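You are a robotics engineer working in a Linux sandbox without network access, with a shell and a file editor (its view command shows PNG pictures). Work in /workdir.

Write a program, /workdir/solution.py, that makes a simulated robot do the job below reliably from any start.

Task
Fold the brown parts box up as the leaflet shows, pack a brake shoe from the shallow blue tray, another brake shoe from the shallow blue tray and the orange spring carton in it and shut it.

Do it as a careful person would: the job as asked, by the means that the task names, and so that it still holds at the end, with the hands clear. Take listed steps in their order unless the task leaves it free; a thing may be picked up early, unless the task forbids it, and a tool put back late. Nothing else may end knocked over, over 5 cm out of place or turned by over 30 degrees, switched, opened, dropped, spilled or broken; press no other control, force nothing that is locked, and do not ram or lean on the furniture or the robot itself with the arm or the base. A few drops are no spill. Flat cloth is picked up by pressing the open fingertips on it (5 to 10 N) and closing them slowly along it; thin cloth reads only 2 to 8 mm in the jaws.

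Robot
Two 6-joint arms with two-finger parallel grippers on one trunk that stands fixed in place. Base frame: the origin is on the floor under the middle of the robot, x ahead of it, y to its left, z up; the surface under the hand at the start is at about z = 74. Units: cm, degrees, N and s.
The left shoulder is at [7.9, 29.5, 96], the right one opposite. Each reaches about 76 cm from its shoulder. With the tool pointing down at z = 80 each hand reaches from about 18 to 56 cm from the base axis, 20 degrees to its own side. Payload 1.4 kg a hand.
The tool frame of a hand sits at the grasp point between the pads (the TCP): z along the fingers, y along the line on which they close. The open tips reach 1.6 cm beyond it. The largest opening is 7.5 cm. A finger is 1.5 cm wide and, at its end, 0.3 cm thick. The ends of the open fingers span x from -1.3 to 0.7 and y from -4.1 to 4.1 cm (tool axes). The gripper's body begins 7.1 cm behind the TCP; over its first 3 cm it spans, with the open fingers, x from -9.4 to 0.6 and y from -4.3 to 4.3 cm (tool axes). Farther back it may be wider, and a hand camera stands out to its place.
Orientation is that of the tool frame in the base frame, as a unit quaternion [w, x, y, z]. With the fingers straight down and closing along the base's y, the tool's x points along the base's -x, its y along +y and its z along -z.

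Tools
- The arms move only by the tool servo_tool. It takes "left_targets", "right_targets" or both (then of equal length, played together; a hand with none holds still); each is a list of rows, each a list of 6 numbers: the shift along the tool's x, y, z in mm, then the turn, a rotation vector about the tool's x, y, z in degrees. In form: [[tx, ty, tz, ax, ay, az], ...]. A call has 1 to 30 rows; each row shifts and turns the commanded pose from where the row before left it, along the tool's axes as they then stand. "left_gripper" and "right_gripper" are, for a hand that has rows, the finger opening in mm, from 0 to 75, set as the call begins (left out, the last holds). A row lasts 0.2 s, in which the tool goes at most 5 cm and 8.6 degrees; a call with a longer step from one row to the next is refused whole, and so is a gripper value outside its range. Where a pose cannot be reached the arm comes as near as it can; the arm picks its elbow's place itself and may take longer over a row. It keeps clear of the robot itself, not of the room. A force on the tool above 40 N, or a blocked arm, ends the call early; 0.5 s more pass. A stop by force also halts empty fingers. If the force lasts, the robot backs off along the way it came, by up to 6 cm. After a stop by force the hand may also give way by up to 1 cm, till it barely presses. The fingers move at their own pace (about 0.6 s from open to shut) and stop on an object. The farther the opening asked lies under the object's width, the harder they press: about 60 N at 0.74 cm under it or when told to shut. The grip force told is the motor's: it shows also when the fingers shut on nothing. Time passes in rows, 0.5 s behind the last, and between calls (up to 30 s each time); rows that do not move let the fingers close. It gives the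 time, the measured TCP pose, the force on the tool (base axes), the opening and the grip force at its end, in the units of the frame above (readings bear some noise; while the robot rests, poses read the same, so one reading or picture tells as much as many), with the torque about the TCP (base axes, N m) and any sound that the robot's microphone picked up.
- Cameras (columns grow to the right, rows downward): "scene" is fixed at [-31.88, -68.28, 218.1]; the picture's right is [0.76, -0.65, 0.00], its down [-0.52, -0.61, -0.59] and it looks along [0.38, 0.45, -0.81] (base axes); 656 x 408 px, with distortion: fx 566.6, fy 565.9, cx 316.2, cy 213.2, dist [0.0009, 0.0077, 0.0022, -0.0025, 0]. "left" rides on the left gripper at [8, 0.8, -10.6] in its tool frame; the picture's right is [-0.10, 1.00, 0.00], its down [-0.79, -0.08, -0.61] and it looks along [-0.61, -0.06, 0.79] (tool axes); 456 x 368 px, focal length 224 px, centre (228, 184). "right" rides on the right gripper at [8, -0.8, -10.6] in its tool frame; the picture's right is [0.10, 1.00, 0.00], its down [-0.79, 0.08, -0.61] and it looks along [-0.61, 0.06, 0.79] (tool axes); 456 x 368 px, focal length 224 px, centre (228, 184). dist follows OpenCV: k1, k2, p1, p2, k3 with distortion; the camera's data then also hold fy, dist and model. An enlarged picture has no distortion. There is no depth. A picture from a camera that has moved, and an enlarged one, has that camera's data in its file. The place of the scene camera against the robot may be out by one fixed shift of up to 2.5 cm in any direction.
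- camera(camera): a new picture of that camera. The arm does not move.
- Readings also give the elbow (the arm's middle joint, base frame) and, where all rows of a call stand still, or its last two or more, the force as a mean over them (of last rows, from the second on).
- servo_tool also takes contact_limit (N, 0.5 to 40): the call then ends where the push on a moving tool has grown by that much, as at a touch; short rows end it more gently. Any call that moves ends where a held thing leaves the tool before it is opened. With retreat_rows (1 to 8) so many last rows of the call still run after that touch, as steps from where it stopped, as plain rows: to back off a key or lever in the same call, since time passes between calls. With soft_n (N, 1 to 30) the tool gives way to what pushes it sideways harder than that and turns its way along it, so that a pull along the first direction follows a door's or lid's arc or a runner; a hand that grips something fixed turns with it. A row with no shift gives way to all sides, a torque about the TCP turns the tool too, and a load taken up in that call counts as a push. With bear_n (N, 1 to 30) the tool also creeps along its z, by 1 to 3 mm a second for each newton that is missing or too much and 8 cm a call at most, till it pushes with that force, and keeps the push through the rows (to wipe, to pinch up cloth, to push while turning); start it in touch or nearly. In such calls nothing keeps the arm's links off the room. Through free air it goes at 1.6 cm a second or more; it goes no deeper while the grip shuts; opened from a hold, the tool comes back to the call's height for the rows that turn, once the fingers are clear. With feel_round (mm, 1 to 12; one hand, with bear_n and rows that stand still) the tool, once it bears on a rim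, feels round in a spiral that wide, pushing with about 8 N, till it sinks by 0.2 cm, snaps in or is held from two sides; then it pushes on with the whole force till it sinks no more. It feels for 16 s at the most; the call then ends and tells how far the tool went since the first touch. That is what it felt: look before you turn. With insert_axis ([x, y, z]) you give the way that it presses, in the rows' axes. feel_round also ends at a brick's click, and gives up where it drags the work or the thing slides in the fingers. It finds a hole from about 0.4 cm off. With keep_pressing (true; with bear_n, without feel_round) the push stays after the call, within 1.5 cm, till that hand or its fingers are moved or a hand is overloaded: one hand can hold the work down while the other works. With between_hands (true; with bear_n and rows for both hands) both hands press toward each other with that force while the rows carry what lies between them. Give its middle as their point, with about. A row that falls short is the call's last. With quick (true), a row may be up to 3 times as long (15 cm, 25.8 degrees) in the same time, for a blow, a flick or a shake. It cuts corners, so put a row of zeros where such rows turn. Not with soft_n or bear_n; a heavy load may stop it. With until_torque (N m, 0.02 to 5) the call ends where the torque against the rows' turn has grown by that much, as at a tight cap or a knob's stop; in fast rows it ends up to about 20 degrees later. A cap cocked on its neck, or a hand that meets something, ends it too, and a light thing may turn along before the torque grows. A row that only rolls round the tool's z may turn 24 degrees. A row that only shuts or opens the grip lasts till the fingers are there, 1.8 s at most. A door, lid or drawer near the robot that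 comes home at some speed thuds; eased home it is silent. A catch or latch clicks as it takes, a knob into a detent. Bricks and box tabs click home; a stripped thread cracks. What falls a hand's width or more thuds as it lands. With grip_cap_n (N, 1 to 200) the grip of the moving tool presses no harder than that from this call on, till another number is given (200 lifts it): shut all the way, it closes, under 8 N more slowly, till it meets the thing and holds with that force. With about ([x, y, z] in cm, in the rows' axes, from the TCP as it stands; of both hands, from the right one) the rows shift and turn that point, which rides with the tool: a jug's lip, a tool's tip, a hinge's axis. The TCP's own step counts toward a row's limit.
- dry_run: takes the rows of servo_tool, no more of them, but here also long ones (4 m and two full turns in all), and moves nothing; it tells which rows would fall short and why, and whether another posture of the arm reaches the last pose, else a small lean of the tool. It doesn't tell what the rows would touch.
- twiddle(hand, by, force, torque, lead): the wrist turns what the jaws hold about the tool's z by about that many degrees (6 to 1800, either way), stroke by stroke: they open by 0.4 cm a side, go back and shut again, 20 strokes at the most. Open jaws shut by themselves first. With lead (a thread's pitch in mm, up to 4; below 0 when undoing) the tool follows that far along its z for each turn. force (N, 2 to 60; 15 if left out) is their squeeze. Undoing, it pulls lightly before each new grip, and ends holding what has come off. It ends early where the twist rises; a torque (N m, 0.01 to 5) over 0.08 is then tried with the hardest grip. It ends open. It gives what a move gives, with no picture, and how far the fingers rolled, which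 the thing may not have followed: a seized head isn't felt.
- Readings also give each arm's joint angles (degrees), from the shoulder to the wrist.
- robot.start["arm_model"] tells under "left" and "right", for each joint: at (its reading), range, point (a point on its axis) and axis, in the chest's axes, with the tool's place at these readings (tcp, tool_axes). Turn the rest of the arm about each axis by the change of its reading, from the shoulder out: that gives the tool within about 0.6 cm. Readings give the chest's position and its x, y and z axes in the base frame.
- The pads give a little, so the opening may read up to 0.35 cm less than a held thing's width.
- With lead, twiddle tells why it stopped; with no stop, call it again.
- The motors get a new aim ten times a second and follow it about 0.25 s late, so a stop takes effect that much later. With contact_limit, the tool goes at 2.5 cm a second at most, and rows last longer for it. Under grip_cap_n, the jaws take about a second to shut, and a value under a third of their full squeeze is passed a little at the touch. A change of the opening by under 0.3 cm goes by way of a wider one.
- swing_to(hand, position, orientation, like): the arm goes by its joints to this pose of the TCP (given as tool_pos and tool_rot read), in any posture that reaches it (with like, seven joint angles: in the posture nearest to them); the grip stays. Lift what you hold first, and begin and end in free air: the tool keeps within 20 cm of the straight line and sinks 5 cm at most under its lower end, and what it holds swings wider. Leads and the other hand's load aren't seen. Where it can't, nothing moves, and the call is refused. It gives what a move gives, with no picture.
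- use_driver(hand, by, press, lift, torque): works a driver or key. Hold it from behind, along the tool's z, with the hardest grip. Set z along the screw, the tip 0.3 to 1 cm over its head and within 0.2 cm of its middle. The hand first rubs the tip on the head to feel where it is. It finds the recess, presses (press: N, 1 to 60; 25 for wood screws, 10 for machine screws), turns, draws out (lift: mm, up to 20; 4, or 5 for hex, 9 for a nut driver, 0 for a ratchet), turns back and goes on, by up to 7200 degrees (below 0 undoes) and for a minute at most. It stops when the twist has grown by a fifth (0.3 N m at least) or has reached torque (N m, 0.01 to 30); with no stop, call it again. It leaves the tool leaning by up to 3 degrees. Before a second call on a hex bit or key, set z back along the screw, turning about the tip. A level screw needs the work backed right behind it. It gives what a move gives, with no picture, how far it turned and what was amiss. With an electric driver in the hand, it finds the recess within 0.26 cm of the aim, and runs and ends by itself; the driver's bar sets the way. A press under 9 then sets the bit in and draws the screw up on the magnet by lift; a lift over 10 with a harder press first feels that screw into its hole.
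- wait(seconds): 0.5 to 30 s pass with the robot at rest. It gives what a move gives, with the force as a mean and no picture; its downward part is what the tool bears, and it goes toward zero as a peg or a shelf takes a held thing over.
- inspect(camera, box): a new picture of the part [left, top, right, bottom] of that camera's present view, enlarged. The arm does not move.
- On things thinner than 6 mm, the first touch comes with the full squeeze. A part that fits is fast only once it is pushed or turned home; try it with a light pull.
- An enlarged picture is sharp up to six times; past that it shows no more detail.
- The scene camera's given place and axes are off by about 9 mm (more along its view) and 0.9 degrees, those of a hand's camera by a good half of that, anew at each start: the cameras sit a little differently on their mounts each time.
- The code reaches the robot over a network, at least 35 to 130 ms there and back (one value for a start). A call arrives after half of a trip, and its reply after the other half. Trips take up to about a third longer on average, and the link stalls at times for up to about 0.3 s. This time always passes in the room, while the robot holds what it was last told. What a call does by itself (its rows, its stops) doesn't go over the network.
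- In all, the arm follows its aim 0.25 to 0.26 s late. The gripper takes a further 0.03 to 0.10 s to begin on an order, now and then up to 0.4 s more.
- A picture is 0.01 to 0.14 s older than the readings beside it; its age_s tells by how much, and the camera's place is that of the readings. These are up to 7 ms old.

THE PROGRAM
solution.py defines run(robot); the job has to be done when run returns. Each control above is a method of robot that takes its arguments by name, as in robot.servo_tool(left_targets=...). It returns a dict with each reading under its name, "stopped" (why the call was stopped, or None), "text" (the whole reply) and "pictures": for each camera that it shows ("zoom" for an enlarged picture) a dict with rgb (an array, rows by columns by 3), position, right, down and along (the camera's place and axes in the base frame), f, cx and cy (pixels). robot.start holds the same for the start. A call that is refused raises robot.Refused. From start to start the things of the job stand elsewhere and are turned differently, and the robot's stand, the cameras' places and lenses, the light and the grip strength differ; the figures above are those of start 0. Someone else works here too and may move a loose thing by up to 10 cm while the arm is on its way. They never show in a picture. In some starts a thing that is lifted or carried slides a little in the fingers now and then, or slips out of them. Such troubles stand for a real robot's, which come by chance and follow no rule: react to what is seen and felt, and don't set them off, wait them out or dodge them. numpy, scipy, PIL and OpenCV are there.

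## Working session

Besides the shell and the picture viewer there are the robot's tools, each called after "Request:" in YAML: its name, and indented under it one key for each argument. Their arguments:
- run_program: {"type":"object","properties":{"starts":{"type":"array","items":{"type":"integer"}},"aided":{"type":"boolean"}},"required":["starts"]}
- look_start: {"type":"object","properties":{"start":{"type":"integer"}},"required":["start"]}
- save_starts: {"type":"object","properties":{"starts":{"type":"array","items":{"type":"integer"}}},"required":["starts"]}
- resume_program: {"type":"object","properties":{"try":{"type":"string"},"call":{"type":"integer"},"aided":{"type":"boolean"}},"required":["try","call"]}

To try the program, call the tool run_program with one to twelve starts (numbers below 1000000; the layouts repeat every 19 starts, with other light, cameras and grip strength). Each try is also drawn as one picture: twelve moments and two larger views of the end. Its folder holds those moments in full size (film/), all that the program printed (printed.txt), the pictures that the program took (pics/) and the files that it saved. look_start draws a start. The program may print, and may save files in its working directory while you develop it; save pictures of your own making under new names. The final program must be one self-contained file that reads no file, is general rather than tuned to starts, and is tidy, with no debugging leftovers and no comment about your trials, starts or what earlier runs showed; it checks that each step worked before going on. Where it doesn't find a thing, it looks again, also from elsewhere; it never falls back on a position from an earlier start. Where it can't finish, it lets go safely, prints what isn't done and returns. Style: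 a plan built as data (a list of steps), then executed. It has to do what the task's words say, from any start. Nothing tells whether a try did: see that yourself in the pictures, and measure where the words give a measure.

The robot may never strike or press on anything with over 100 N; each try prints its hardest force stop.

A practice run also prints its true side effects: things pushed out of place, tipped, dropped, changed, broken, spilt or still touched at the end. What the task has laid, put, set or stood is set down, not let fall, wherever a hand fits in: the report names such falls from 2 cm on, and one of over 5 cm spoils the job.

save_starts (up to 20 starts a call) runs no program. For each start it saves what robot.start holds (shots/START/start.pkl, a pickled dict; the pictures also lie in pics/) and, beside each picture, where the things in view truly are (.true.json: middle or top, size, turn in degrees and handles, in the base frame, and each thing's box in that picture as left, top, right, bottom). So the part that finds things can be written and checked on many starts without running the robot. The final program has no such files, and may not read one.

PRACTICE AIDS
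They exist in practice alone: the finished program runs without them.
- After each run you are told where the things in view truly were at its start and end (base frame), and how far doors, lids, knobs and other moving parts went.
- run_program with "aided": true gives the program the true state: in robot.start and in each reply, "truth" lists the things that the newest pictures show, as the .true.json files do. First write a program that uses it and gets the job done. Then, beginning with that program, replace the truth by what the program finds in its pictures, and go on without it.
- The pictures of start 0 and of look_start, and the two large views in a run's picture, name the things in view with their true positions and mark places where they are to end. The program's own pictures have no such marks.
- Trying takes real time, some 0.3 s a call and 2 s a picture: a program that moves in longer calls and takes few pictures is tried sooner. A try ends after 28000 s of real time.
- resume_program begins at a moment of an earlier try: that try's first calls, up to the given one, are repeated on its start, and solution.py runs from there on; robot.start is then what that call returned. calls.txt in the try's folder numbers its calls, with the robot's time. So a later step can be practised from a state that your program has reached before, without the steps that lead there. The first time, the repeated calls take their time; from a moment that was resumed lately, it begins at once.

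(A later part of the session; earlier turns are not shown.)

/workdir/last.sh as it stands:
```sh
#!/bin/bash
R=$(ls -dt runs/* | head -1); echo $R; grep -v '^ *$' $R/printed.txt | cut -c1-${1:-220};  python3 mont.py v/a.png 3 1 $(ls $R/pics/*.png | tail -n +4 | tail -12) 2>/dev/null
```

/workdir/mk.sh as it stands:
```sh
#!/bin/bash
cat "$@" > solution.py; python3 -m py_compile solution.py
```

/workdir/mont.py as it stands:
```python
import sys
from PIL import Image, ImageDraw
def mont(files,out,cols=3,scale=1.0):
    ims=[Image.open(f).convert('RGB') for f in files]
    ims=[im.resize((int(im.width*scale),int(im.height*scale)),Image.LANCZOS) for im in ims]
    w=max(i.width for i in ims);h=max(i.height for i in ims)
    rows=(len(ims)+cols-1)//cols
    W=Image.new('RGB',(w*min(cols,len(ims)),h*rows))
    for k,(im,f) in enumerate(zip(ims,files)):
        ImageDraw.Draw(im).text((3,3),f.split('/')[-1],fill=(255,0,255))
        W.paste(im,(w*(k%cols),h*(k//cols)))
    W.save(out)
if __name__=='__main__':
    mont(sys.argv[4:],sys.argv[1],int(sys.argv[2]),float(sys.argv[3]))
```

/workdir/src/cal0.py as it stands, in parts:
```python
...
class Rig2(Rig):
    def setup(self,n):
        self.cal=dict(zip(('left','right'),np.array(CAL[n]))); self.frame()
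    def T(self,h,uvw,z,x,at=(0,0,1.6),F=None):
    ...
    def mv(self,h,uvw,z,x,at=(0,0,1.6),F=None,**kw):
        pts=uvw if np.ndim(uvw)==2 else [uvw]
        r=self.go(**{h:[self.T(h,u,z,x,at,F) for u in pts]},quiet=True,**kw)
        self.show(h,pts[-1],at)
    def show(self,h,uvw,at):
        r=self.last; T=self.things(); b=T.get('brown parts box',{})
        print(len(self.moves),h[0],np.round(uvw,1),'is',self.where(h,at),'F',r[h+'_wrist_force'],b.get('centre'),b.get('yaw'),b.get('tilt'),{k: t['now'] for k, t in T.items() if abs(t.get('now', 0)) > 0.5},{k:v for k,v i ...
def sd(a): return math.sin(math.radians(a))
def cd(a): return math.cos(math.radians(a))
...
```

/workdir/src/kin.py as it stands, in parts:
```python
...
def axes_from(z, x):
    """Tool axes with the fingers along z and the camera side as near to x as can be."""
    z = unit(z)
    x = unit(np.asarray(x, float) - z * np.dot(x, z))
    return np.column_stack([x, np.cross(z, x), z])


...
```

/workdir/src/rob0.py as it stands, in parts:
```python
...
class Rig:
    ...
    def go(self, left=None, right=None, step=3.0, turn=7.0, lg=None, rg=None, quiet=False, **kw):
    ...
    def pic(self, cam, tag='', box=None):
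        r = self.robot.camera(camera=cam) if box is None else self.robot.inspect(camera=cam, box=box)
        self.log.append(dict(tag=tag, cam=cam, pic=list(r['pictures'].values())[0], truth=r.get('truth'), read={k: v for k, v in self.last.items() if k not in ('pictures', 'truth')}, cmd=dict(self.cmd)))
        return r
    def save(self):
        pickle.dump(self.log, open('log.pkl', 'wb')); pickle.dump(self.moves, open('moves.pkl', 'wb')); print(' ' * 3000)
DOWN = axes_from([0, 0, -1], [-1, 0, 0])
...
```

View /workdir/start0/pics/000_scene.png

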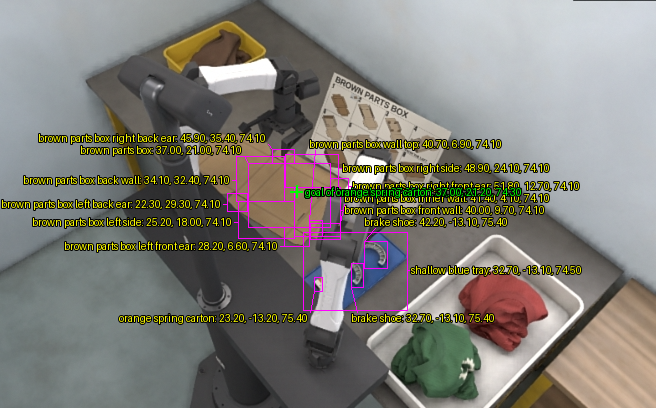

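```bash
cd /workdir && ls shots/7 shots/7/pics; python3 -c "
import json,glob
for f in glob.glob('shots/7/pics/*scene*.true.json'):
    d=json.load(open(f))
    for t in (d if isinstance(d,list) else d.get('things',d)): print(t)
"; cat runs/008_start7/printed.txt | grep -v '^ *$' | cut -c1-200
```

```text
shots/7:
pics
start.pkl

shots/7/pics:
000_left.json
000_left.png
000_left.true.json
000_right.json
000_right.png
000_right.true.json
000_scene.json
000_scene.png
000_scene.true.json
{'name': 'brown parts box', 'centre': [30.8, 20.2, 74.1], 'size': [19.3, 18.3, 0.3], 'yaw': 7.0, 'tilt': 0, 'foot_top_z': [74.0, 74.3], 'box': [245, 173, 337, 269]}
{'name': 'brake shoe', 'centre': [37.7, -17.6, 75.4], 'size': [9.5, 5.0, 2.0], 'yaw': -86.0, 'tilt': 0, 'foot_top_z': [74.4, 76.4], 'box': [454, 206, 503, 234]}
{'name': 'brown parts box inside', 'top': [30.8, 20.4, 74.3], 'size': [16.6, 14.6], 'yaw': 7.0}
{'name': 'brake shoe', 'centre': [47.1, -16.2, 75.4], 'size': [9.5, 5.0, 2.0], 'yaw': -79.0, 'tilt': 0, 'foot_top_z': [74.4, 76.4], 'box': [454, 161, 503, 187]}
{'name': 'orange spring carton', 'centre': [28.4, -18.9, 75.4], 'size': [7.5, 4.0, 2.0], 'yaw': -86.0, 'tilt': 0, 'foot_top_z': [74.4, 76.4], 'box': [460, 253, 501, 278]}
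{'name': 'green t-shirt', 'centre': [30.5, -53.3, 79.3], 'corners': [[19.6, -58.1, 82.7], [39.9, -60.4, 74.7], [38.3, -46.5, 77.8], [20.6, -45.9, 76.7]], 'top_z': 86.8, 'own_corners': [[37.1, -52.4, 74.6], [35.9, -49.8, 74.5], [39.2, -53.5, 74.5], [32.7, -42.7, 79.8]], 'lies_open': 0.11, 'neck': [27.3, -49.6, 84.7], 'box': [602, 234, 657, 338]}
{'name': 'large white tub', 'centre': [43.5, -54.0, 78.2], 'size': [30.0, 53.0, 8.5], 'yaw': -90.0, 'tilt': 0, 'foot_top_z': [74.0, 82.5], 'box': [574, 78, 657, 349]}
{'name': 'brown parts box front wall', 'centre': [32.4, 8.6, 74.1], 'moves': 'turns', 'axis': [-0.99, -0.13, 0.0], 'pivot': [32.0, 11.2, 74.1], 'now': -0.0, 'shut_open': [90.0, 0.0], 'box': [334, 176, 362, 270]}
{'name': 'brown parts box right side', 'centre': [43.0, 21.8, 74.1], 'moves': 'turns', 'axis': [0.13, -0.99, 0.0], 'pivot': [40.4, 21.5, 74.1], 'now': 0.0, 'shut_open': [90.0, 0.0], 'box': [279, 158, 337, 176]}
{'name': 'brown parts box right front ear', 'centre': [44.5, 10.2, 74.1], 'handles': [[44.4, 7.9, 74.1]], 'moves': 'turns', 'axis': [-0.99, -0.13, 0.0], 'pivot': [44.2, 13.1, 74.1], 'now': -0.0, 'shut_open': [90.0, 0.0], 'box': [336, 154, 366, 176]}
{'name': 'brown parts box wall top', 'centre': [32.8, 5.7, 74.1], 'moves': 'turns', 'axis': [-0.99, -0.13, 0.0], 'pivot': [32.7, 6.1, 74.1], 'now': -0.0, 'shut_open': [90.0, 0.0], 'box': [359, 179, 365, 268]}
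{'name': 'brown parts box inner wall', 'centre': [33.1, 2.9, 74.1], 'handles': [[33.3, 1.2, 74.1]], 'moves': 'turns', 'axis': [-0.99, -0.13, 0.0], 'pivot': [32.8, 5.4, 74.1], 'now': -0.0, 'shut_open': [90.0, 0.0], 'box': [362, 179, 390, 268]}
{'name': 'red t-shirt', 'centre': [54.3, -53.4, 79.3], 'corners': [[46.9, -63.4, 76.7], [59.2, -64.4, 82.7], [61.5, -44.1, 74.7], [47.5, -45.7, 77.8]], 'top_z': 86.8, 'own_corners': [[53.4, -46.9, 74.6], [50.8, -48.1, 74.5], [54.5, -44.8, 74.5], [43.7, -51.3, 79.8]], 'lies_open': 0.11, 'neck': [50.6, -56.7, 84.7], 'box': [610, 118, 657, 220]}
{'name': 'brown parts box back wall', 'centre': [29.3, 31.9, 74.1], 'moves': 'turns', 'axis': [0.99, 0.13, 0.0], 'pivot': [29.7, 29.3, 74.1], 'now': -0.0, 'shut_open': [90.0, 0.0], 'box': [221, 210, 226, 220]}
{'name': 'brown parts box left side', 'centre': [18.7, 18.6, 74.1], 'moves': 'turns', 'axis': [-0.13, 0.99, 0.0], 'pivot': [21.3, 19.0, 74.1], 'now': 0.0, 'shut_open': [90.0, 0.0], 'box': [243, 263, 332, 294]}
{'name': 'brown parts box right back ear', 'centre': [41.4, 33.4, 74.1], 'handles': [[40.7, 35.5, 74.1]], 'moves': 'turns', 'axis': [0.99, 0.13, 0.0], 'pivot': [41.9, 30.6, 74.1], 'now': 0.0, 'shut_open': [90.0, 0.0], 'box': [225, 148, 237, 158]}
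2 l [0 3 1] is [0.24 2.89 1.12] F [0.2, -0.9, 1.5] [30.8, 20.2, 74.1] 7.0 0 {} 
3 l [0.  3.  0.3] is [0.28 3.02 0.25] F [-2.3, -0.1, 4.1] [30.8, 20.2, 74.1] 7.0 0 {} 
4 l [0.  3.  0.3] is [0.32 3.12 0.19] F [-0.9, 0.1, 23.3] [30.8, 20.2, 74.1] 7.0 0 {} 
5 r [ 12.  -15.9   8. ] is [ 11.94 -16.11   8.03] F [-5.8, -2.9, -1.1] [30.8, 20.2, 74.1] 7.0 0 {} 
6 r [ 12.  -15.9   0.8] is [ 11.98 -16.16   1.31] F [-0.4, -0.1, 1.1] [30.8, 20.2, 74.1] 8.0 0 {} 
7 r [ 12.  -15.9   0. ] is [ 11.76 -16.38  -0.23] F [-3.8, -2.2, 2.2] [30.8, 20.2, 74.1] 8.0 0 {} 
8 r [ 12.  -14.7   0. ] is [ 11.69 -14.64  -0.08] F [-0.7, -1.9, 1.0] [30.8, 20.2, 74.1] 8.0 0 {} 
9 r [ 12.  -14.7   0. ] is [ 11.7  -14.52  -0.01] F [2.7, -2.5, 0.4] [30.8, 20.2, 74.1] 8.0 0 {} 
10 r [ 12.  -14.7   0. ] is [ 11.65 -14.46  -0.03] F [-1.3, -5.8, 1.5] [30.8, 20.2, 74.1] 8.0 0 {} 
11 r [ 12.  -14.7   0. ] is [ 11.64 -14.3    0.08] F [0.3, -7.7, 0.4] [30.8, 20.2, 74.1] 8.0 0 {} 
12 r [ 12.  -14.7   0.2] is [ 11.68 -14.37   0.12] F [1.2, -6.3, 0.0] [30.8, 20.3, 74.1] 8.0 0 {} 
13 r [ 12.  -14.7   0.3] is [ 11.68 -14.37   0.13] F [2.4, -4.0, -1.2] [30.8, 20.3, 74.1] 8.0 0 {} 
14 r [ 12.  -14.7   0.6] is [ 11.69 -14.36   0.31] F [2.5, -4.7, -1.2] [30.8, 20.3, 74.1] 8.0 0 {'right front ear': 1.7} 
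15 r [ 12.  -14.7   1. ] is [ 11.8  -14.54   0.66] F [3.7, 1.1, -0.9] [30.8, 20.3, 74.1] 8.0 0 {'right front ear': 1.1} 
16 r [ 12.  -11.9   1.8] is [ 12.07 -11.82   2.18] F [-2.7, -1.9, 0.2] [30.8, 20.3, 74.1] 8.0 0 {'right front ear': 1.1} 
17 r [ 12.  -13.8   2. ] is [ 11.81 -13.81   1.52] F [3.4, 1.8, -1.7] [30.8, 20.3, 74.1] 8.0 0 {'right front ear': 1.1} 
18 r [ 12.  -10.6   3.1] is [ 12.04 -10.55   3.63] F [-1.3, -1.5, 0.2] [30.8, 20.3, 74.1] 8.0 0 {'right front ear': 1.1} 
19 r [ 12.  -13.8   2. ] is [ 11.67 -13.75   1.55] F [-3.0, -1.7, 0.9] [30.8, 20.3, 74.1] 8.0 0 {'right front ear': 1.1} 
20 r [12.  -8.8  3.6] is [11.96 -8.87  3.92] F [-1.5, -1.1, 0.1] [30.8, 20.3, 74.1] 8.0 0 {'right front ear': 1.1} 
21 r [ 12.  -13.8   2. ] is [ 11.77 -13.92   1.48] F [-3.0, -1.9, 0.7] [30.8, 20.3, 74.1] 8.0 0 {'right front ear': 1.1} 
22 r [12.  -7.1  3.1] is [11.97 -7.07  3.42] F [-2.1, -2.0, 0.1] [30.8, 20.3, 74.1] 8.0 0 {'right front ear': 1.1} 
23 r [ 12.  -13.8   2. ] is [ 11.73 -13.77   1.53] F [1.8, 0.9, -0.9] [30.8, 20.3, 74.1] 8.0 0 {'right front ear': 1.1} 
24 r [ 12.  -15.9   8. ] is [ 11.66 -15.91   7.28] F [-3.6, -1.8, -0.1] [30.8, 20.3, 74.1] 8.0 0 {'right front ear': 1.1} 
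25 r [  0. -21.   8.] is [ -0.1  -20.98   7.66] F [4.5, 1.1, -0.5] [30.8, 20.3, 74.1] 8.0 0 {'right front ear': 1.1} 
26 r [  0.  -21.    0.8] is [  0.12 -20.88   0.96] F [-1.1, -1.1, 2.3] [30.8, 20.3, 74.1] 8.0 0 {'right front ear': 1.1} 
27 r [  0. -21.   0.] is [ -0.14 -21.17  -0.25] F [1.2, -1.2, 3.2] [30.8, 20.3, 74.1] 8.0 0 {'right front ear': 1.1} 
28 r [  0.  -19.8   0. ] is [ -0.24 -19.65  -0.02] F [-0.5, -1.5, 1.4] [30.8, 20.3, 74.1] 8.0 0 {'right front ear': 1.1} 
29 r [  0.  -19.8   0. ] is [ -0.28 -19.55   0.04] F [-0.1, -2.5, 1.5] [30.8, 20.3, 74.1] 8.0 0 {'right front ear': 1.1} 
30 r [  0.  -19.8   0. ] is [ -0.28 -19.52   0.06] F [1.2, -4.8, 1.8] [30.8, 20.3, 74.1] 8.0 0 {'right front ear': 1.1} 
31 r [  0.  -19.8   0. ] is [ -0.29 -19.48   0.1 ] F [-0.3, -8.2, 1.6] [30.8, 20.3, 74.1] 8.0 0 {'right front ear': 1.1} 
32 r [  0.  -19.8   0.2] is [ -0.27 -19.5    0.13] F [0.9, -5.9, -0.9] [30.8, 20.3, 74.1] 8.0 0 {'right front ear': 1.0} 
33 r [  0.  -19.8   0.3] is [ -0.26 -19.5    0.15] F [1.0, -5.7, -2.0] [30.8, 20.3, 74.1] 8.0 0 {'right front ear': 1.0} 
34 r [  0.  -19.8   0.6] is [ -0.26 -19.47   0.41] F [1.0, -4.6, -0.4] [30.8, 20.3, 74.1] 8.0 0 {'front wall': 1.2, 'right front ear': 1.0} 
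35 r [  0.  -19.8   1. ] is [ -0.17 -19.76   0.76] F [-1.0, 0.7, -2.7] [30.8, 20.3, 74.1] 8.0 0 {'front wall': 0.9, 'right front ear': 1.0} 
36 r [  0.  -18.    1.8] is [ -0.4  -18.07   1.56] F [-0.3, -0.6, -0.9] [30.8, 20.3, 74.1] 8.0 0 {'front wall': 0.9, 'right front ear': 1.0} 
37 r [  0.  -19.9   2. ] is [ -0.14 -19.77   1.75] F [1.2, 0.3, -0.6] [30.8, 20.3, 74.1] 8.0 0 {'front wall': 0.9, 'right front ear': 1.0} 
38 r [  0.  -16.7   3.1] is [ -0.46 -16.87   2.83] F [0.4, -0.8, -0.8] [30.8, 20.3, 74.1] 8.0 0 {'front wall': 0.9, 'right front ear': 1.0} 
39 r [  0.  -19.9   2. ] is [ -0.07 -19.86   1.94] F [-2.4, -0.4, 1.3] [30.8, 20.3, 74.1] 8.0 0 {'front wall': 0.8, 'right front ear': 1.0} 
40 r [  0.  -14.9   3.6] is [ -0.39 -15.02   3.51] F [0.7, -0.3, 0.1] [30.8, 20.3, 74.1] 8.0 0 {'front wall': 0.8, 'right front ear': 1.0} 
41 r [  0.  -19.9   2. ] is [ -0.11 -19.75   1.96] F [2.4, 0.0, -1.2] [30.8, 20.3, 74.1] 8.0 0 {'front wall': 0.8, 'right front ear': 1.0} 
42 r [  0.  -13.2   3.1] is [ -0.24 -13.22   3.34] F [-0.9, 0.2, 1.0] [30.8, 20.3, 74.1] 8.0 0 {'front wall': 0.8, 'right front ear': 1.0} 
43 r [  0.  -19.9   2. ] is [ -0.17 -19.89   1.79] F [0.9, 1.1, -1.4] [30.8, 20.3, 74.1] 8.0 0 {'front wall': 0.8, 'right front ear': 1.0} 
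44 r [  0. -21.   8.] is [ -0.55 -21.03   7.57] F [-0.4, 1.0, -1.3] [30.8, 20.3, 74.1] 8.0 0 {'front wall': 0.8, 'right front ear': 1.0} 
```

```bash
cd /workdir && cat > exp/e7.py <<'EOF'
def run(robot):
    g=Rig2(robot); g.setup(7)
    g.go(left=([33,22,92],DOWN),right=([30,-20,96],DOWN),lg=75,rg=75,quiet=True)
    xl=[-1,0,0]; zl=[0,0,-1]
    g.mv('left',[0,3,1],zl,xl)
    g.mv('left',[0,3,0.3],zl,xl,F=[0,0,-3])
    g.mv('left',[0,3,0.3],zl,xl,F=[0,0,-22],step=1)
    g.pic('scene')
    for u,v0,vh,t in ((12,-14.74,-8.83,20),(0,-19.77,-9.15,20),(-12,-14.74,-8.83,45)):
        z=[0,sd(t),-cd(t)]; x=[-1,0,0]
        sy=-np.sign(axes_from(z,x)[1,1]); at=(-0.3,3.8*sy,1.6)
        g.mv('right',[u,v0-1.2,8],z,x,at)
        g.mv('right',[u,v0-1.2,0.8],z,x,at)
        g.mv('right',[u,v0-1.2,0],z,x,at,F=[0,0,-1.5])
        g.mv('right',[u,v0,0],z,x,at,F=[0,2,-2],step=0.3)
        g.mv('right',[u,v0,0],z,x,at,F=[0,8,-2],step=0.3)
        L=vh-v0
        for w in (0.3,0.6,0.9,1.2,1.6,2,2.5):
            g.mv('right',[u,vh-math.sqrt(L*L-w*w),w],z,x,at,F=[0,7,0],step=0.3)
        g.pic('right'); g.pic('scene')
        g.mv('right',[u,v0-1.2,2],z,x,at,step=1)
        g.last=robot.wait(seconds=5); g.show('right',[0,0,0],at)
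        g.mv('right',[u,v0-1.2,8],z,x,at)
    g.save()
EOF
./mk.sh src/kin.py src/rob0.py src/cal0.py exp/e7.py
```

```text
(no output)
```

Request:
run_program:
  starts: [7]
  aided: true

```text
start 7: the program ran to its end; ended at 84 s after 56 calls; force stops 0; side effects: kit box is still touched; picture: runs/009_start7/film.png
truly, at the start (base frame, cm): brown parts box middle [30.8, 20.2, 74.1], turned 7.0 degrees; brake shoe middle [37.7, -17.6, 75.4], turned -86.0 degrees; brown parts box inside top [30.8, 20.4, 74.3], turned 7.0 degrees; brake shoe middle [47.1, -16.2, 75.4], turned -79.0 degrees; orange spring carton middle [28.4, -18.9, 75.4], turned -86.0 degrees; green t-shirt middle [30.5, -53.3, 79.3], its own corners (two of the hem, then the upper outer ends) [[37.1, -52.4, 74.6], [35.9, -49.8, 74.5], [39.2, -53.5, 74.5], [32.7, -42.7, 79.8]], the middle of its top edge [27.3, -49.6, 84.7], 11% lying open; large white tub middle [43.5, -54.0, 78.2], turned -90.0 degrees; brown parts box front wall middle [32.4, 8.6, 74.1], turned to -0.0 degrees (shut 90.0, open 0.0); brown parts box right side middle [43.0, 21.8, 74.1], turned to 0.0 degrees (shut 90.0, open 0.0); brown parts box right front ear middle [44.5, 10.2, 74.1], turned to -0.0 degrees (shut 90.0, open 0.0); brown parts box wall top middle [32.8, 5.7, 74.1], turned to -0.0 degrees (shut 90.0, open 0.0); brown parts box inner wall middle [33.1, 2.9, 74.1], turned to -0.0 degrees (shut 90.0, open 0.0); red t-shirt middle [54.3, -53.4, 79.3], its own corners (two of the hem, then the upper outer ends) [[53.4, -46.9, 74.6], [50.8, -48.1, 74.5], [54.5, -44.8, 74.5], [43.7, -51.3, 79.8]], the middle of its top edge [50.6, -56.7, 84.7], 11% lying open; brown parts box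 back wall middle [29.3, 31.9, 74.1], turned to -0.0 degrees (shut 90.0, open 0.0); brown parts box left side middle [18.7, 18.6, 74.1], turned to 0.0 degrees (shut 90.0, open 0.0); brown parts box right back ear middle [41.4, 33.4, 74.1], turned to 0.0 degrees (shut 90.0, open 0.0)
truly, at the end (base frame, cm): brown parts box middle [30.8, 20.3, 74.1], turned 8.0 degrees; brake shoe middle [37.7, -17.6, 75.4], turned -86.0 degrees; brown parts box inside top [30.8, 20.4, 74.3], turned 8.0 degrees; brake shoe middle [47.1, -16.2, 75.4], turned -79.0 degrees; brown parts box back wall middle [29.3, 31.9, 74.1], turned to 0.1 degrees (shut 90.0, open 0.0); brown parts box left front ear middle [20.3, 7.0, 74.2], turned to -0.0 degrees (shut 90.0, open 0.0); brown parts box right side middle [43.0, 21.9, 74.2], turned to 0.1 degrees (shut 90.0, open 0.0); brown parts box left side middle [18.7, 18.7, 74.2], turned to 0.1 degrees (shut 90.0, open 0.0); brown parts box front wall middle [32.4, 8.6, 74.2], turned to 0.3 degrees (shut 90.0, open 0.0); brown parts box right back ear middle [41.4, 33.5, 74.2], turned to 0.1 degrees (shut 90.0, open 0.0); brown parts box left back ear middle [17.2, 30.2, 74.2], turned to 0.1 degrees (shut 90.0, open 0.0); brown parts box wall top middle [32.8, 5.8, 74.2], turned to 1.1 degrees (shut 90.0, open 0.0); brown parts box inner wall middle [33.2, 3.0, 74.3], turned to 1.2 degrees (shut 90.0, open 0.0); brown parts box right front ear middle [44.5, 10.2, 74.3], turned to 2.5 degrees (shut 90.0, open 0.0); brown parts box lid middle [27.8, 43.0, 74.1], turned to -0.0 degrees (shut 90.0, open 0.0); brown parts box right lid wing middle [38.9, 44.8, 74.1], turned to -0.0 degrees (shut 90.0, open 0.0)
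truly, parts that move: brown parts box front wall turns from 90 (shut) to 0 (open) degrees: -0 at the start, -0 to 2.5 on the way, 0.3 at the end; brown parts box right side turns from 90 (shut) to 0 (open) degrees: 0 at the start, 0 to 0.1 on the way, 0.1 at the end; brown parts box right front ear turns from 90 (shut) to 0 (open) degrees: -0 at the start, -0 to 12.3 on the way, 2.5 at the end; brown parts box wall top turns from 90 (shut) to 0 (open) degrees: -0 at the start, -0 to 1.1 on the way, 1.1 at the end; brown parts box inner wall turns from 90 (shut) to 0 (open) degrees: -0 at the start, -0 to 1.2 on the way, 1.2 at the end; brown parts box back wall turns from 90 (shut) to 0 (open) degrees: -0 at the start, -0 to 0.1 on the way, 0.1 at the end; brown parts box left side turns from 90 (shut) to 0 (open) degrees: 0 at the start, 0 to 0.1 on the way, 0.1 at the end; brown parts box right back ear turns from 90 (shut) to 0 (open) degrees: 0 at the start, 0 to 0.1 on the way, 0.1 at the end
```

```bash
cd /workdir && ./last.sh
```

```text
runs/009_start7
2 l [0 3 1] is [0.24 2.89 1.12] F [0.2, -0.9, 1.5] [30.8, 20.2, 74.1] 7.0 0 {} 
3 l [0.  3.  0.3] is [0.28 3.02 0.25] F [-2.3, -0.1, 4.1] [30.8, 20.2, 74.1] 7.0 0 {} 
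4 l [0.  3.  0.3] is [0.32 3.12 0.19] F [-0.9, 0.1, 23.3] [30.8, 20.2, 74.1] 7.0 0 {} 
   IK margin right [37. 77. 14. 78. 70. 33.] -23.763792296584896
   STOP None ['right hand out of reach, approached as far as the arm can: row 11 (row 11: joint 4 at its end (1 is at the shoulder); short by 1.5 cm and 1.0 degrees)']
5 r [ 12.  -15.9   8. ] is [ 11.44 -19.78  11.53] F [-1.6, -1.8, -1.8] [30.8, 20.2, 74.1] 7.0 0 {} {'right hand out of reach, approached as far as the arm can': 'row 11 (row 11: joint 4 at its end (1 is at the shoulder);
6 r [ 12.  -15.9   0.8] is [ 11.27 -16.31   0.56] F [-6.9, -5.2, 0.8] [30.8, 20.2, 74.1] 8.0 0 {} 
7 r [ 12.  -15.9   0. ] is [ 11.3  -16.38  -0.07] F [1.6, 1.0, 2.2] [30.8, 20.2, 74.1] 8.0 0 {} 
8 r [ 12.  -14.7   0. ] is [ 11.45 -15.57  -0.11] F [0.2, -3.6, 3.4] [30.8, 20.2, 74.1] 8.0 0 {} 
9 r [ 12.  -14.7   0. ] is [ 11.11 -14.14  -0.02] F [2.0, -7.1, 1.6] [30.8, 20.2, 74.1] 8.0 0 {} 
10 r [ 12.  -14.7   0.3] is [ 11.05 -14.25  -0.  ] F [2.1, -4.2, 0.1] [30.8, 20.2, 74.1] 8.0 0 {'right front ear': 0.8} 
11 r [ 12.  -14.7   0.6] is [ 11.26 -14.02   0.4 ] F [3.5, -4.4, -2.2] [30.8, 20.2, 74.1] 8.0 0 {} 
12 r [ 12.  -14.7   0.9] is [ 11.08 -14.14   0.34] F [2.1, -4.6, 0.1] [30.8, 20.2, 74.1] 8.0 0 {'right front ear': 1.9} 
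13 r [ 12.  -14.6   1.2] is [ 11.06 -14.14   0.43] F [4.4, -3.0, -2.0] [30.8, 20.2, 74.1] 8.0 0 {'right front ear': 2.4} 
14 r [ 12.  -14.5   1.6] is [ 11.09 -14.05   1.12] F [2.8, -4.4, 0.6] [30.8, 20.3, 74.1] 8.0 0 {'right front ear': 9.7} 
15 r [ 12.  -14.4   2. ] is [ 11.06 -13.99   1.44] F [4.7, -1.7, -1.3] [30.8, 20.3, 74.1] 8.0 0 {'right front ear': 12.3} 
16 r [ 12.  -14.2   2.5] is [ 10.2  -10.97   2.7 ] F [-1.4, 0.2, 0.0] [30.8, 20.3, 74.1] 8.0 0 {'right front ear': 2.4} 
17 r [ 12.  -15.9   2. ] is [ 11.3  -15.77   1.81] F [-1.8, -2.0, 0.8] [30.8, 20.3, 74.1] 8.0 0 {'right front ear': 2.4} 
17 r [0 0 0] is [ 11.31 -15.77   1.82] F [-1.3, -0.2, 0.4] [30.8, 20.3, 74.1] 8.0 0 {'right front ear': 2.4} 
   IK margin right [37. 77. 14. 78. 70. 33.] -23.763792296584896
   STOP None ["right hand out of reach, approached as far as the arm can: row 1 (row 1: the arm can't take that pose from this posture; short by 2.2 cm and 0.0 degrees)"]
18 r [ 12.  -15.9   8. ] is [ 11.4  -15.75   2.18] F [0.5, 0.9, 0.7] [30.8, 20.3, 74.1] 8.0 0 {'right front ear': 2.4} {'right hand out of reach, approached as far as the arm can': "row 1 (row 1: the arm can't take that 
19 r [  0. -21.   8.] is [ -0.1  -21.33   7.57] F [2.6, 1.9, -0.9] [30.8, 20.3, 74.1] 8.0 0 {'right front ear': 2.4} 
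20 r [  0.  -21.    0.8] is [  0.13 -21.19   0.93] F [0.7, 0.3, 1.1] [30.8, 20.3, 74.1] 8.0 0 {'right front ear': 2.4} 
21 r [  0. -21.   0.] is [  0.02 -21.49  -0.12] F [-0.5, -1.0, 3.5] [30.8, 20.3, 74.1] 8.0 0 {'right front ear': 2.4} 
22 r [  0.  -19.8   0. ] is [  0.14 -19.63  -0.07] F [-1.4, -0.3, 0.6] [30.8, 20.3, 74.1] 8.0 0 {'right front ear': 2.4} 
23 r [  0.  -19.8   0. ] is [  0.14 -19.38  -0.02] F [2.0, -5.7, 2.2] [30.8, 20.3, 74.1] 8.0 0 {'right front ear': 2.4} 
24 r [  0.  -19.8   0.3] is [  0.16 -19.4    0.02] F [1.3, -5.2, 0.1] [30.8, 20.3, 74.1] 8.0 0 {'right front ear': 2.4} 
25 r [  0.  -19.8   0.6] is [  0.16 -19.39   0.11] F [0.8, -6.0, -0.8] [30.8, 20.3, 74.1] 8.0 0 {'right front ear': 2.4} 
26 r [  0.  -19.7   0.9] is [  0.16 -19.38   0.32] F [0.9, -5.0, -0.9] [30.8, 20.3, 74.1] 8.0 0 {'front wall': 1.5, 'right front ear': 2.4} 
27 r [  0.  -19.7   1.2] is [  0.16 -19.38   0.66] F [0.2, -5.6, -0.5] [30.8, 20.3, 74.1] 8.0 0 {'inner wall': 0.8, 'wall top': 1.0, 'front wall': 2.5, 'right front ear': 2.4} 
28 r [  0.  -19.6   1.6] is [  0.64 -16.22   2.22] F [-1.9, -1.5, 1.4] [30.8, 20.3, 74.1] 8.0 0 {'wall top': 1.1, 'inner wall': 1.2, 'right front ear': 2.4} 
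29 r [  0.  -19.6   2. ] is [  0.85 -15.75   2.88] F [-0.1, 0.0, -1.1] [30.8, 20.3, 74.1] 8.0 0 {'wall top': 1.1, 'inner wall': 1.2, 'right front ear': 2.4} 
30 r [  0.  -19.5   2.5] is [  0.9  -15.64   3.36] F [-0.2, -0.1, -1.3] [30.8, 20.3, 74.1] 8.0 0 {'wall top': 1.1, 'inner wall': 1.2, 'right front ear': 2.4} 
31 r [  0. -21.   2.] is [  0.11 -20.87   1.84] F [-2.6, -1.3, 0.6] [30.8, 20.3, 74.1] 8.0 0 {'inner wall': 1.2, 'wall top': 1.1, 'right front ear': 2.4} 
31 r [0 0 0] is [  0.09 -21.     1.85] F [-0.2, 0.1, -1.0] [30.8, 20.3, 74.1] 8.0 0 {'inner wall': 1.2, 'wall top': 1.1, 'right front ear': 2.4} 
32 r [  0. -21.   8.] is [ -0.11 -21.16   7.5 ] F [1.0, 1.3, -0.5] [30.8, 20.3, 74.1] 8.0 0 {'inner wall': 1.2, 'wall top': 1.1, 'right front ear': 2.4} 
33 r [-12.  -15.9   8. ] is [-11.76 -16.39   7.92] F [2.0, 0.9, -1.6] [30.8, 20.3, 74.1] 8.0 0 {'wall top': 1.1, 'inner wall': 1.2, 'right front ear': 2.4} 
   STOP None ["right hand out of reach, approached as far as the arm can: row 3 (row 3: the arm would meet the robot's body; short by 0.3 cm and 0.0 degrees)"]
34 r [-12.  -15.9   0.8] is [-11.83 -16.08   1.37] F [1.0, -0.3, 2.4] [30.8, 20.3, 74.1] 8.0 0 {'wall top': 1.1, 'inner wall': 1.2, 'right front ear': 2.4} {'right hand out of reach, approached as far as the arm can': "r
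   STOP None ["right hand out of reach, approached as far as the arm can: row 1 (row 1: the arm would meet the robot's body; short by 1.9 cm and 1.0 degrees)"]
35 r [-12.  -15.9   0. ] is [-11.89 -16.     1.38] F [0.6, 0.4, 3.1] [30.8, 20.3, 74.1] 8.0 0 {'wall top': 1.1, 'inner wall': 1.2, 'right front ear': 2.4} {'right hand out of reach, approached as far as the arm can': "ro
   STOP None ["right hand out of reach, approached as far as the arm can: row 1 (row 1: the arm would meet the robot's body; short by 0.3 cm and 0.0 degrees)"]
36 r [-12.  -14.7   0. ] is [-11.89 -16.     1.38] F [1.4, 0.3, 2.1] [30.8, 20.3, 74.1] 8.0 0 {'wall top': 1.1, 'inner wall': 1.2, 'right front ear': 2.4} {'right hand out of reach, approached as far as the arm can': "ro
   STOP None ["right hand out of reach, approached as far as the arm can: row 2 (row 2: the arm would meet the robot's body; short by 0.3 cm and 1.0 degrees)"]
37 r [-12.  -14.7   0. ] is [-11.94 -15.94   1.39] F [1.4, -0.7, 2.3] [30.8, 20.3, 74.1] 8.0 0 {'wall top': 1.1, 'inner wall': 1.2, 'right front ear': 2.4} {'right hand out of reach, approached as far as the arm can': "r
   STOP None ["right hand out of reach, approached as far as the arm can: row 6 (row 6: the arm would meet the robot's body; short by 0.3 cm and 1.0 degrees)"]
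38 r [-12.  -14.7   0.3] is [-12.14 -15.39   1.47] F [0.3, -1.1, 1.8] [30.8, 20.3, 74.1] 8.0 0 {'wall top': 1.1, 'inner wall': 1.2, 'right front ear': 2.5} {'right hand out of reach, approached as far as the arm can': "r
39 r [-12.  -14.7   0.6] is [-10.86 -11.86   2.96] F [-0.9, -1.1, -1.7] [30.8, 20.3, 74.1] 8.0 0 {'wall top': 1.1, 'inner wall': 1.2, 'right front ear': 2.5} 
40 r [-12.  -14.7   0.9] is [-10.88 -11.76   2.97] F [0.2, -2.4, 2.2] [30.8, 20.3, 74.1] 8.0 0 {'wall top': 1.1, 'inner wall': 1.2, 'right front ear': 2.5} 
41 r [-12.  -14.6   1.2] is [-10.76 -11.77   3.12] F [0.1, 1.4, -1.0] [30.8, 20.3, 74.1] 8.0 0 {'wall top': 1.1, 'inner wall': 1.2, 'right front ear': 2.5} 
42 r [-12.  -14.5   1.6] is [-10.75 -11.64   3.44] F [-0.7, -0.8, -2.5] [30.8, 20.3, 74.1] 8.0 0 {'wall top': 1.1, 'inner wall': 1.2, 'right front ear': 2.5} 
43 r [-12.  -14.4   2. ] is [-10.73 -11.51   3.86] F [-0.1, 0.2, -1.0] [30.8, 20.3, 74.1] 8.0 0 {'wall top': 1.1, 'inner wall': 1.2, 'right front ear': 2.5} 
44 r [-12.  -14.2   2.5] is [-10.75 -11.33   4.28] F [0.0, -0.2, -0.4] [30.8, 20.3, 74.1] 8.0 0 {'wall top': 1.1, 'inner wall': 1.2, 'right front ear': 2.5} 
45 r [-12.  -15.9   2. ] is [-11.59 -15.68   1.82] F [0.0, 0.8, 0.6] [30.8, 20.3, 74.1] 8.0 0 {'wall top': 1.1, 'inner wall': 1.2, 'right front ear': 2.5} 
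45 r [0 0 0] is [-11.6  -15.7    1.81] F [-0.4, 0.4, 0.1] [30.8, 20.3, 74.1] 8.0 0 {'wall top': 1.1, 'inner wall': 1.2, 'right front ear': 2.5} 
46 r [-12.  -15.9   8. ] is [-11.89 -16.07   7.5 ] F [-0.4, 1.2, -1.8] [30.8, 20.3, 74.1] 8.0 0 {'wall top': 1.1, 'inner wall': 1.2, 'right front ear': 2.5} 
```

```bash
cd /workdir && cat >> src/cal0.py <<'EOF'
def seq(self,h,pts,z,x,at=(0,0,1.6),**kw):
    """pts: (uvw,F,n[,z]) straight pieces of n rows"""
    out=[]; prev=getattr(self,'prev',{}).get(h)
    for p in pts:
        cur=(np.array(p[0],float),np.array(p[1] or [0,0,0],float),np.array(p[3] if len(p)>3 else z,float))
        if prev is None: prev=cur
        for i in range(p[2]):
            t=(i+1)/p[2]; m=[a+(b-a)*t for a,b in zip(prev,cur)]
            out.append(self.T(h,m[0],m[2],x,at,m[1]))
        prev=cur
    self.prev={**getattr(self,'prev',{}),h:prev}
    self.go(**{h:out},quiet=True,step=4.9,turn=8.5,**kw); self.show(h,pts[-1][0],at)
Rig2.seq=seq
_mv=Rig2.mv
def mv2(self,h,uvw,z,x,at=(0,0,1.6),F=None,**kw):
    _mv(self,h,uvw,z,x,at,F,**kw)
    self.prev={**getattr(self,'prev',{}),h:(np.array(uvw[-1] if np.ndim(uvw)==2 else uvw,float),np.array(F or [0,0,0],float),np.array(z,float))}
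Rig2.mv=mv2
EOF
cat > exp/e8.py <<'EOF'
def run(robot):
    g=Rig2(robot); g.setup(7)
    g.go(left=([33,22,92],DOWN),right=([30,-20,96],DOWN),lg=75,rg=75,quiet=True)
    xl=[-1,0,0]; zl=[0,0,-1]
    g.mv('left',[0,4,1],zl,xl)
    g.mv('left',[0,4,0.3],zl,xl,F=[0,0,-3])
    g.mv('left',[0,4,0.3],zl,xl,F=[0,0,-20],step=1)
    g.pic('scene')
    for u,v0,vh,t in ((12,-14.74,-8.83,20),(0,-19.77,-14.9,20)):
        z=[0.15,sd(t),-cd(t)]; x=[-1,0,0]
        sy=-np.sign(axes_from(z,x)[1,1]); at=(-0.3,3.8*sy,1.6)
        g.mv('right',[u,v0-1.2,4],z,x,at)
        g.mv('right',[u,v0-1.2,0.8],z,x,at)
        g.mv('right',[u,v0-1.0,0],z,x,at,F=[0,0,-2])
        for k in range(3):
            g.seq('right',[([u,v0,0],[0,5,-2],2),([u,v0,0],[0,8,-2],1),([u,v0,1.0],[0,7,0],2),([u,v0,1.0],[0,7,0],1),([u,v0-0.7,0.8],None,2),([u,v0-0.7,0],[0,0,-2],2)],z,x,at)
        g.seq('right',[([u,v0,0],[0,5,-2],2),([u,v0,0],[0,8,-2],1)],z,x,at)
        g.seq('right',[([u,v0,1.0],[0,7,0],2),([u,v0+0.5,2.2],[0,5,-1],2)],z,x,at)
        g.seq('right',[([u,v0+2,3],[0,2,-1],3)],z,x,at)
        g.pic('right')
        if u:
          for a in (60,90,120,150):
            g.mv('right',[u,vh-3*cd(a),0.1+3*sd(a)],z,x,at,step=1)
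            g.mv('right',[u,vh-4,2],z,x,at,step=2)
          g.last=robot.wait(seconds=10); g.show('right',[0,0,0],at)
        else:
          for v,w in ((-14,3),(-11,3),(-9.3,3),(-8,3),(-14,2)):
            g.mv('right',[u,v,w],z,x,at,step=1); g.pic('right')
        g.pic('scene')
        g.mv('right',[u,v0-1.2,2],z,x,at,step=1)
        g.mv('right',[u,v0-6,4],z,x,at)
    g.save()
EOF
./mk.sh src/kin.py src/rob0.py src/cal0.py exp/e8.py
```

```text
(no output)
```

Request:
run_program:
  starts: [7]
  aided: true

```text
start 7: the program ran to its end; ended at 73 s after 50 calls; force stops 0; side effects: kit box is still touched; picture: runs/010_start7/film.png
truly, at the start (base frame, cm): brown parts box middle [30.8, 20.2, 74.1], turned 7.0 degrees; brake shoe middle [37.7, -17.6, 75.4], turned -86.0 degrees; brown parts box inside top [30.8, 20.4, 74.3], turned 7.0 degrees; brake shoe middle [47.1, -16.2, 75.4], turned -79.0 degrees; orange spring carton middle [28.4, -18.9, 75.4], turned -86.0 degrees; green t-shirt middle [30.5, -53.3, 79.3], its own corners (two of the hem, then the upper outer ends) [[37.1, -52.4, 74.6], [35.9, -49.8, 74.5], [39.2, -53.5, 74.5], [32.7, -42.7, 79.8]], the middle of its top edge [27.3, -49.6, 84.7], 11% lying open; large white tub middle [43.5, -54.0, 78.2], turned -90.0 degrees; brown parts box front wall middle [32.4, 8.6, 74.1], turned to -0.0 degrees (shut 90.0, open 0.0); brown parts box right side middle [43.0, 21.8, 74.1], turned to 0.0 degrees (shut 90.0, open 0.0); brown parts box right front ear middle [44.5, 10.2, 74.1], turned to -0.0 degrees (shut 90.0, open 0.0); brown parts box wall top middle [32.8, 5.7, 74.1], turned to -0.0 degrees (shut 90.0, open 0.0); brown parts box inner wall middle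 [33.1, 2.9, 74.1], turned to -0.0 degrees (shut 90.0, open 0.0); red t-shirt middle [54.3, -53.4, 79.3], its own corners (two of the hem, then the upper outer ends) [[53.4, -46.9, 74.6], [50.8, -48.1, 74.5], [54.5, -44.8, 74.5], [43.7, -51.3, 79.8]], the middle of its top edge [50.6, -56.7, 84.7], 11% lying open; brown parts box back wall middle [29.3, 31.9, 74.1], turned to -0.0 degrees (shut 90.0, open 0.0); brown parts box left side middle [18.7, 18.6, 74.1], turned to 0.0 degrees (shut 90.0, open 0.0); brown parts box right back ear middle [41.4, 33.4, 74.1], turned to 0.0 degrees (shut 90.0, open 0.0)
truly, at the end (base frame, cm): brown parts box middle [30.9, 20.3, 74.1], turned 8.0 degrees; brake shoe middle [37.7, -17.6, 75.4], turned -86.0 degrees; brown parts box inside top [30.9, 20.5, 74.3], turned 8.0 degrees; brake shoe middle [47.1, -16.2, 75.4], turned -79.0 degrees; orange spring carton middle [28.4, -18.9, 75.4], turned -86.0 degrees; brown parts box back wall middle [29.3, 32.0, 74.1], turned to 0.1 degrees (shut 90.0, open 0.0); brown parts box inner wall middle [33.3, 3.0, 74.2], turned to 0.9 degrees (shut 90.0, open 0.0); brown parts box wall top middle [32.9, 5.9, 74.2], turned to 0.7 degrees (shut 90.0, open 0.0); brown parts box right side middle [43.0, 22.0, 74.2], turned to 0.1 degrees (shut 90.0, open 0.0); brown parts box front wall middle [32.5, 8.7, 74.1], turned to -0.0 degrees (shut 90.0, open 0.0); brown parts box left side middle [18.8, 18.7, 74.2], turned to 0.1 degrees (shut 90.0, open 0.0); brown parts box right back ear middle [41.4, 33.6, 74.2], turned to 0.1 degrees (shut 90.0, open 0.0); brown parts box left back ear middle [17.2, 30.2, 74.2], turned to 0.1 degrees (shut 90.0, open 0.0); brown parts box left front ear middle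 [20.4, 7.0, 74.2], turned to -0.0 degrees (shut 90.0, open 0.0); shallow blue tray middle [37.8, -17.6, 74.5], turned -82.0 degrees; brown parts box right front ear middle [44.6, 10.4, 74.6], turned to 9.5 degrees (shut 90.0, open 0.0)
truly, parts that move: brown parts box front wall turns from 90 (shut) to 0 (open) degrees: -0 at the start, -0 to 6 on the way, -0 at the end; brown parts box right side turns from 90 (shut) to 0 (open) degrees: 0 at the start, 0 to 0.1 on the way, 0.1 at the end; brown parts box right front ear turns from 90 (shut) to 0 (open) degrees: -0 at the start, -0 to 27.5 on the way, 9.5 at the end; brown parts box wall top turns from 90 (shut) to 0 (open) degrees: -0 at the start, -0 to 3.8 on the way, 0.7 at the end; brown parts box inner wall turns from 90 (shut) to 0 (open) degrees: -0 at the start, -0 to 3.3 on the way, 0.9 at the end; brown parts box back wall turns from 90 (shut) to 0 (open) degrees: -0 at the start, -0 to 0.1 on the way, 0.1 at the end; brown parts box left side turns from 90 (shut) to 0 (open) degrees: 0 at the start, 0 to 0.1 on the way, 0.1 at the end; brown parts box right back ear turns from 90 (shut) to 0 (open) degrees: 0 at the start, 0 to 0.1 on the way, 0.1 at the end
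```

```bash
cd /workdir && ./last.sh
```

```text
runs/010_start7
2 l [0 4 1] is [0.28 3.87 1.1 ] F [-1.8, -0.4, 1.2] [30.8, 20.2, 74.1] 7.0 0 {} 
3 l [0.  4.  0.3] is [0.35 3.94 0.27] F [1.8, -1.6, 3.4] [30.8, 20.2, 74.1] 7.0 0 {} 
4 l [0.  4.  0.3] is [0.36 3.99 0.19] F [-0.6, -0.4, 22.0] [30.8, 20.2, 74.1] 7.0 0 {} 
5 r [ 12.  -15.9   4. ] is [ 12.12 -16.09   4.33] F [1.6, 0.5, 0.3] [30.8, 20.2, 74.1] 7.0 0 {} 
6 r [ 12.  -15.9   0.8] is [ 12.08 -16.02   1.28] F [1.8, 1.8, 0.2] [30.8, 20.2, 74.1] 7.0 0 {} 
7 r [ 12.  -15.7   0. ] is [ 11.69 -16.14  -0.03] F [-5.9, -4.8, 3.3] [30.8, 20.2, 74.1] 8.0 0 {} 
8 r [ 12.  -15.4   0. ] is [ 11.63 -15.23  -0.03] F [-1.2, -2.1, 4.0] [30.8, 20.2, 74.1] 8.0 0 {'right front ear': 0.8} 
9 r [ 12.  -15.4   0. ] is [ 11.35 -15.61  -0.03] F [3.5, 2.3, 4.6] [30.9, 20.3, 74.1] 8.0 0 {} 
10 r [ 12.  -15.4   0. ] is [ 11.34 -15.57   0.05] F [3.6, 3.0, 3.7] [30.9, 20.3, 74.1] 8.0 0 {'right front ear': 0.9} 
11 r [ 12.  -14.7   0. ] is [ 11.38 -14.14   0.18] F [7.2, -2.4, 1.9] [30.9, 20.3, 74.1] 8.0 0 {'right front ear': 0.8} 
12 r [ 12.  -14.2   2.2] is [ 11.41 -14.14   1.63] F [4.9, -0.2, -1.2] [30.9, 20.3, 74.1] 8.0 0 {'right front ear': 14.6} 
13 r [ 12.  -12.7   3. ] is [ 11.38 -13.77   2.75] F [-6.0, -8.9, 0.2] [30.9, 20.3, 74.1] 8.0 0 {'right front ear': 27.5} 
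14 r [ 12.  -10.3   2.7] is [ 11.41 -13.76   2.48] F [-3.0, -9.0, 1.7] [30.9, 20.3, 74.1] 8.0 0 {'right front ear': 24.8} 
15 r [ 12.  -12.8   2. ] is [ 11.47 -14.35   1.25] F [4.2, 1.7, -0.5] [30.9, 20.3, 74.1] 8.0 0 {'right front ear': 11.1} 
   IK margin right [45. 82. 14. 64. 77. 43.] -15.265069839661862
   STOP None ["right hand out of reach, approached as far as the arm can: row 4 (row 4: the arm can't take that pose from this posture; short by 1.0 cm and 0.0 degrees)"]
16 r [12.  -8.8  3.1] is [ 12.48 -10.98   2.05] F [-2.3, -2.2, -0.2] [30.9, 20.3, 74.1] 8.0 0 {'right front ear': 9.5} {'right hand out of reach, approached as far as the arm can': "row 4 (row 4: the arm can't take that 
17 r [ 12.  -12.8   2. ] is [ 11.75 -12.5    1.78] F [5.9, 4.8, -0.8] [30.9, 20.3, 74.1] 8.0 0 {'right front ear': 9.5} 
   IK margin right [46. 82. 14. 63. 77. 44.] -36.5194114708461
   STOP None ["right hand out of reach, approached as far as the arm can: row 3 (row 3: the arm can't take that pose from this posture; short by 0.6 cm and 0.0 degrees)"]
18 r [12.  -7.3  2.7] is [ 12.79 -10.94   2.06] F [-0.5, -1.0, 0.3] [30.9, 20.3, 74.1] 8.0 0 {'right front ear': 9.5} {'right hand out of reach, approached as far as the arm can': "row 3 (row 3: the arm can't take that p
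19 r [ 12.  -12.8   2. ] is [ 12.26 -12.12   2.67] F [-1.5, -0.9, 0.3] [30.9, 20.3, 74.1] 8.0 0 {'right front ear': 9.5} 
   IK margin right [47. 84. 14. 62. 78. 45.] -50.26165476781138
   STOP None ["right hand out of reach, approached as far as the arm can: row 3 (row 3: the arm can't take that pose from this posture; short by 0.8 cm and 0.0 degrees)"]
20 r [12.  -6.2  1.6] is [ 13.09 -10.65   2.37] F [-2.4, -3.5, 0.9] [30.9, 20.3, 74.1] 8.0 0 {'right front ear': 9.5} {'right hand out of reach, approached as far as the arm can': "row 3 (row 3: the arm can't take that p
21 r [ 12.  -12.8   2. ] is [ 12.07 -12.34   2.39] F [6.3, 5.2, -0.3] [30.9, 20.3, 74.1] 8.0 0 {'right front ear': 9.5} 
21 r [0 0 0] is [ 11.98 -12.48   2.23] F [2.3, 4.2, -0.1] [30.9, 20.3, 74.1] 8.0 0 {'right front ear': 9.5} 
22 r [ 12.  -15.9   2. ] is [ 12.   -15.74   2.1 ] F [4.2, 3.9, -0.4] [30.9, 20.3, 74.1] 8.0 0 {'right front ear': 9.5} 
23 r [ 12.  -20.7   4. ] is [ 11.94 -20.53   4.22] F [6.1, 3.8, -1.4] [30.9, 20.3, 74.1] 8.0 0 {'right front ear': 9.5} 
24 r [  0. -21.   4.] is [  0.17 -20.73   3.99] F [2.7, 1.2, -1.4] [30.9, 20.3, 74.1] 8.0 0 {'right front ear': 9.5} 
25 r [  0.  -21.    0.8] is [  0.33 -20.7    1.37] F [1.5, 1.0, 0.0] [30.9, 20.3, 74.1] 8.0 0 {'right front ear': 9.5} 
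26 r [  0.  -20.8   0. ] is [ -0.1  -20.97  -0.01] F [-3.4, -3.6, 2.9] [30.9, 20.3, 74.1] 8.0 0 {'right front ear': 9.5} 
27 r [  0.  -20.5   0. ] is [ -0.2  -20.46   0.19] F [-1.8, -1.4, 0.6] [30.9, 20.3, 74.1] 8.0 0 {'inner wall': 1.2, 'wall top': 1.3, 'front wall': 0.6, 'right front ear': 9.5} 
28 r [  0.  -20.5   0. ] is [ -0.22 -20.59   0.01] F [-1.0, -0.4, 1.8] [30.9, 20.3, 74.1] 8.0 0 {'inner wall': 1.4, 'wall top': 1.2, 'front wall': 0.6, 'right front ear': 9.5} 
29 r [  0.  -20.5   0. ] is [ -0.24 -20.62   0.21] F [-0.2, -0.4, 1.4] [30.9, 20.3, 74.1] 8.0 0 {'inner wall': 1.2, 'wall top': 1.3, 'right front ear': 9.5} 
30 r [  0.  -19.8   0. ] is [ -0.01 -19.29   0.2 ] F [0.0, -9.1, 0.1] [30.9, 20.3, 74.1] 8.0 0 {'right front ear': 9.5} 
31 r [  0.  -19.3   2.2] is [  0.   -19.28   1.86] F [-0.7, -6.3, -0.6] [30.9, 20.3, 74.1] 8.0 0 {'inner wall': 3.3, 'wall top': 3.8, 'front wall': 6.0, 'right front ear': 9.5} 
32 r [  0.  -17.8   3. ] is [  0.32 -16.71   3.5 ] F [-1.4, -1.6, 0.5] [30.9, 20.3, 74.1] 8.0 0 {'wall top': 0.7, 'inner wall': 0.9, 'right front ear': 9.5} 
33 r [  0 -14   3] is [  0.13 -13.91   3.51] F [-1.2, -1.2, -0.3] [30.9, 20.3, 74.1] 8.0 0 {'wall top': 0.7, 'inner wall': 0.9, 'right front ear': 9.5} 
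34 r [  0 -11   3] is [  0.19 -10.71   3.58] F [1.3, 1.0, -0.6] [30.9, 20.3, 74.1] 8.0 0 {'wall top': 0.7, 'inner wall': 0.9, 'right front ear': 9.5} 
35 r [ 0.  -9.3  3. ] is [ 0.09 -9.35  3.53] F [-2.7, -4.3, 0.4] [30.9, 20.3, 74.1] 8.0 0 {'wall top': 0.7, 'inner wall': 0.9, 'right front ear': 9.5} 
36 r [ 0 -8  3] is [-0.07 -9.38  3.78] F [-4.0, -9.2, 2.1] [30.9, 20.3, 74.1] 8.0 0 {'wall top': 0.7, 'inner wall': 0.9, 'right front ear': 9.5} 
37 r [  0 -14   2] is [  0.01 -13.77   2.02] F [2.2, 2.5, -0.3] [30.9, 20.3, 74.1] 8.0 0 {'wall top': 0.7, 'inner wall': 0.9, 'right front ear': 9.5} 
38 r [  0. -21.   2.] is [ -0.12 -20.69   2.13] F [4.4, 3.8, -2.4] [30.9, 20.3, 74.1] 8.0 0 {'inner wall': 0.9, 'wall top': 0.7, 'right front ear': 9.5} 
39 r [  0.  -25.8   4. ] is [  0.22 -25.61   4.17] F [1.7, 1.9, -0.8] [30.9, 20.3, 74.1] 8.0 0 {'inner wall': 0.9, 'wall top': 0.7, 'right front ear': 9.5} 
```

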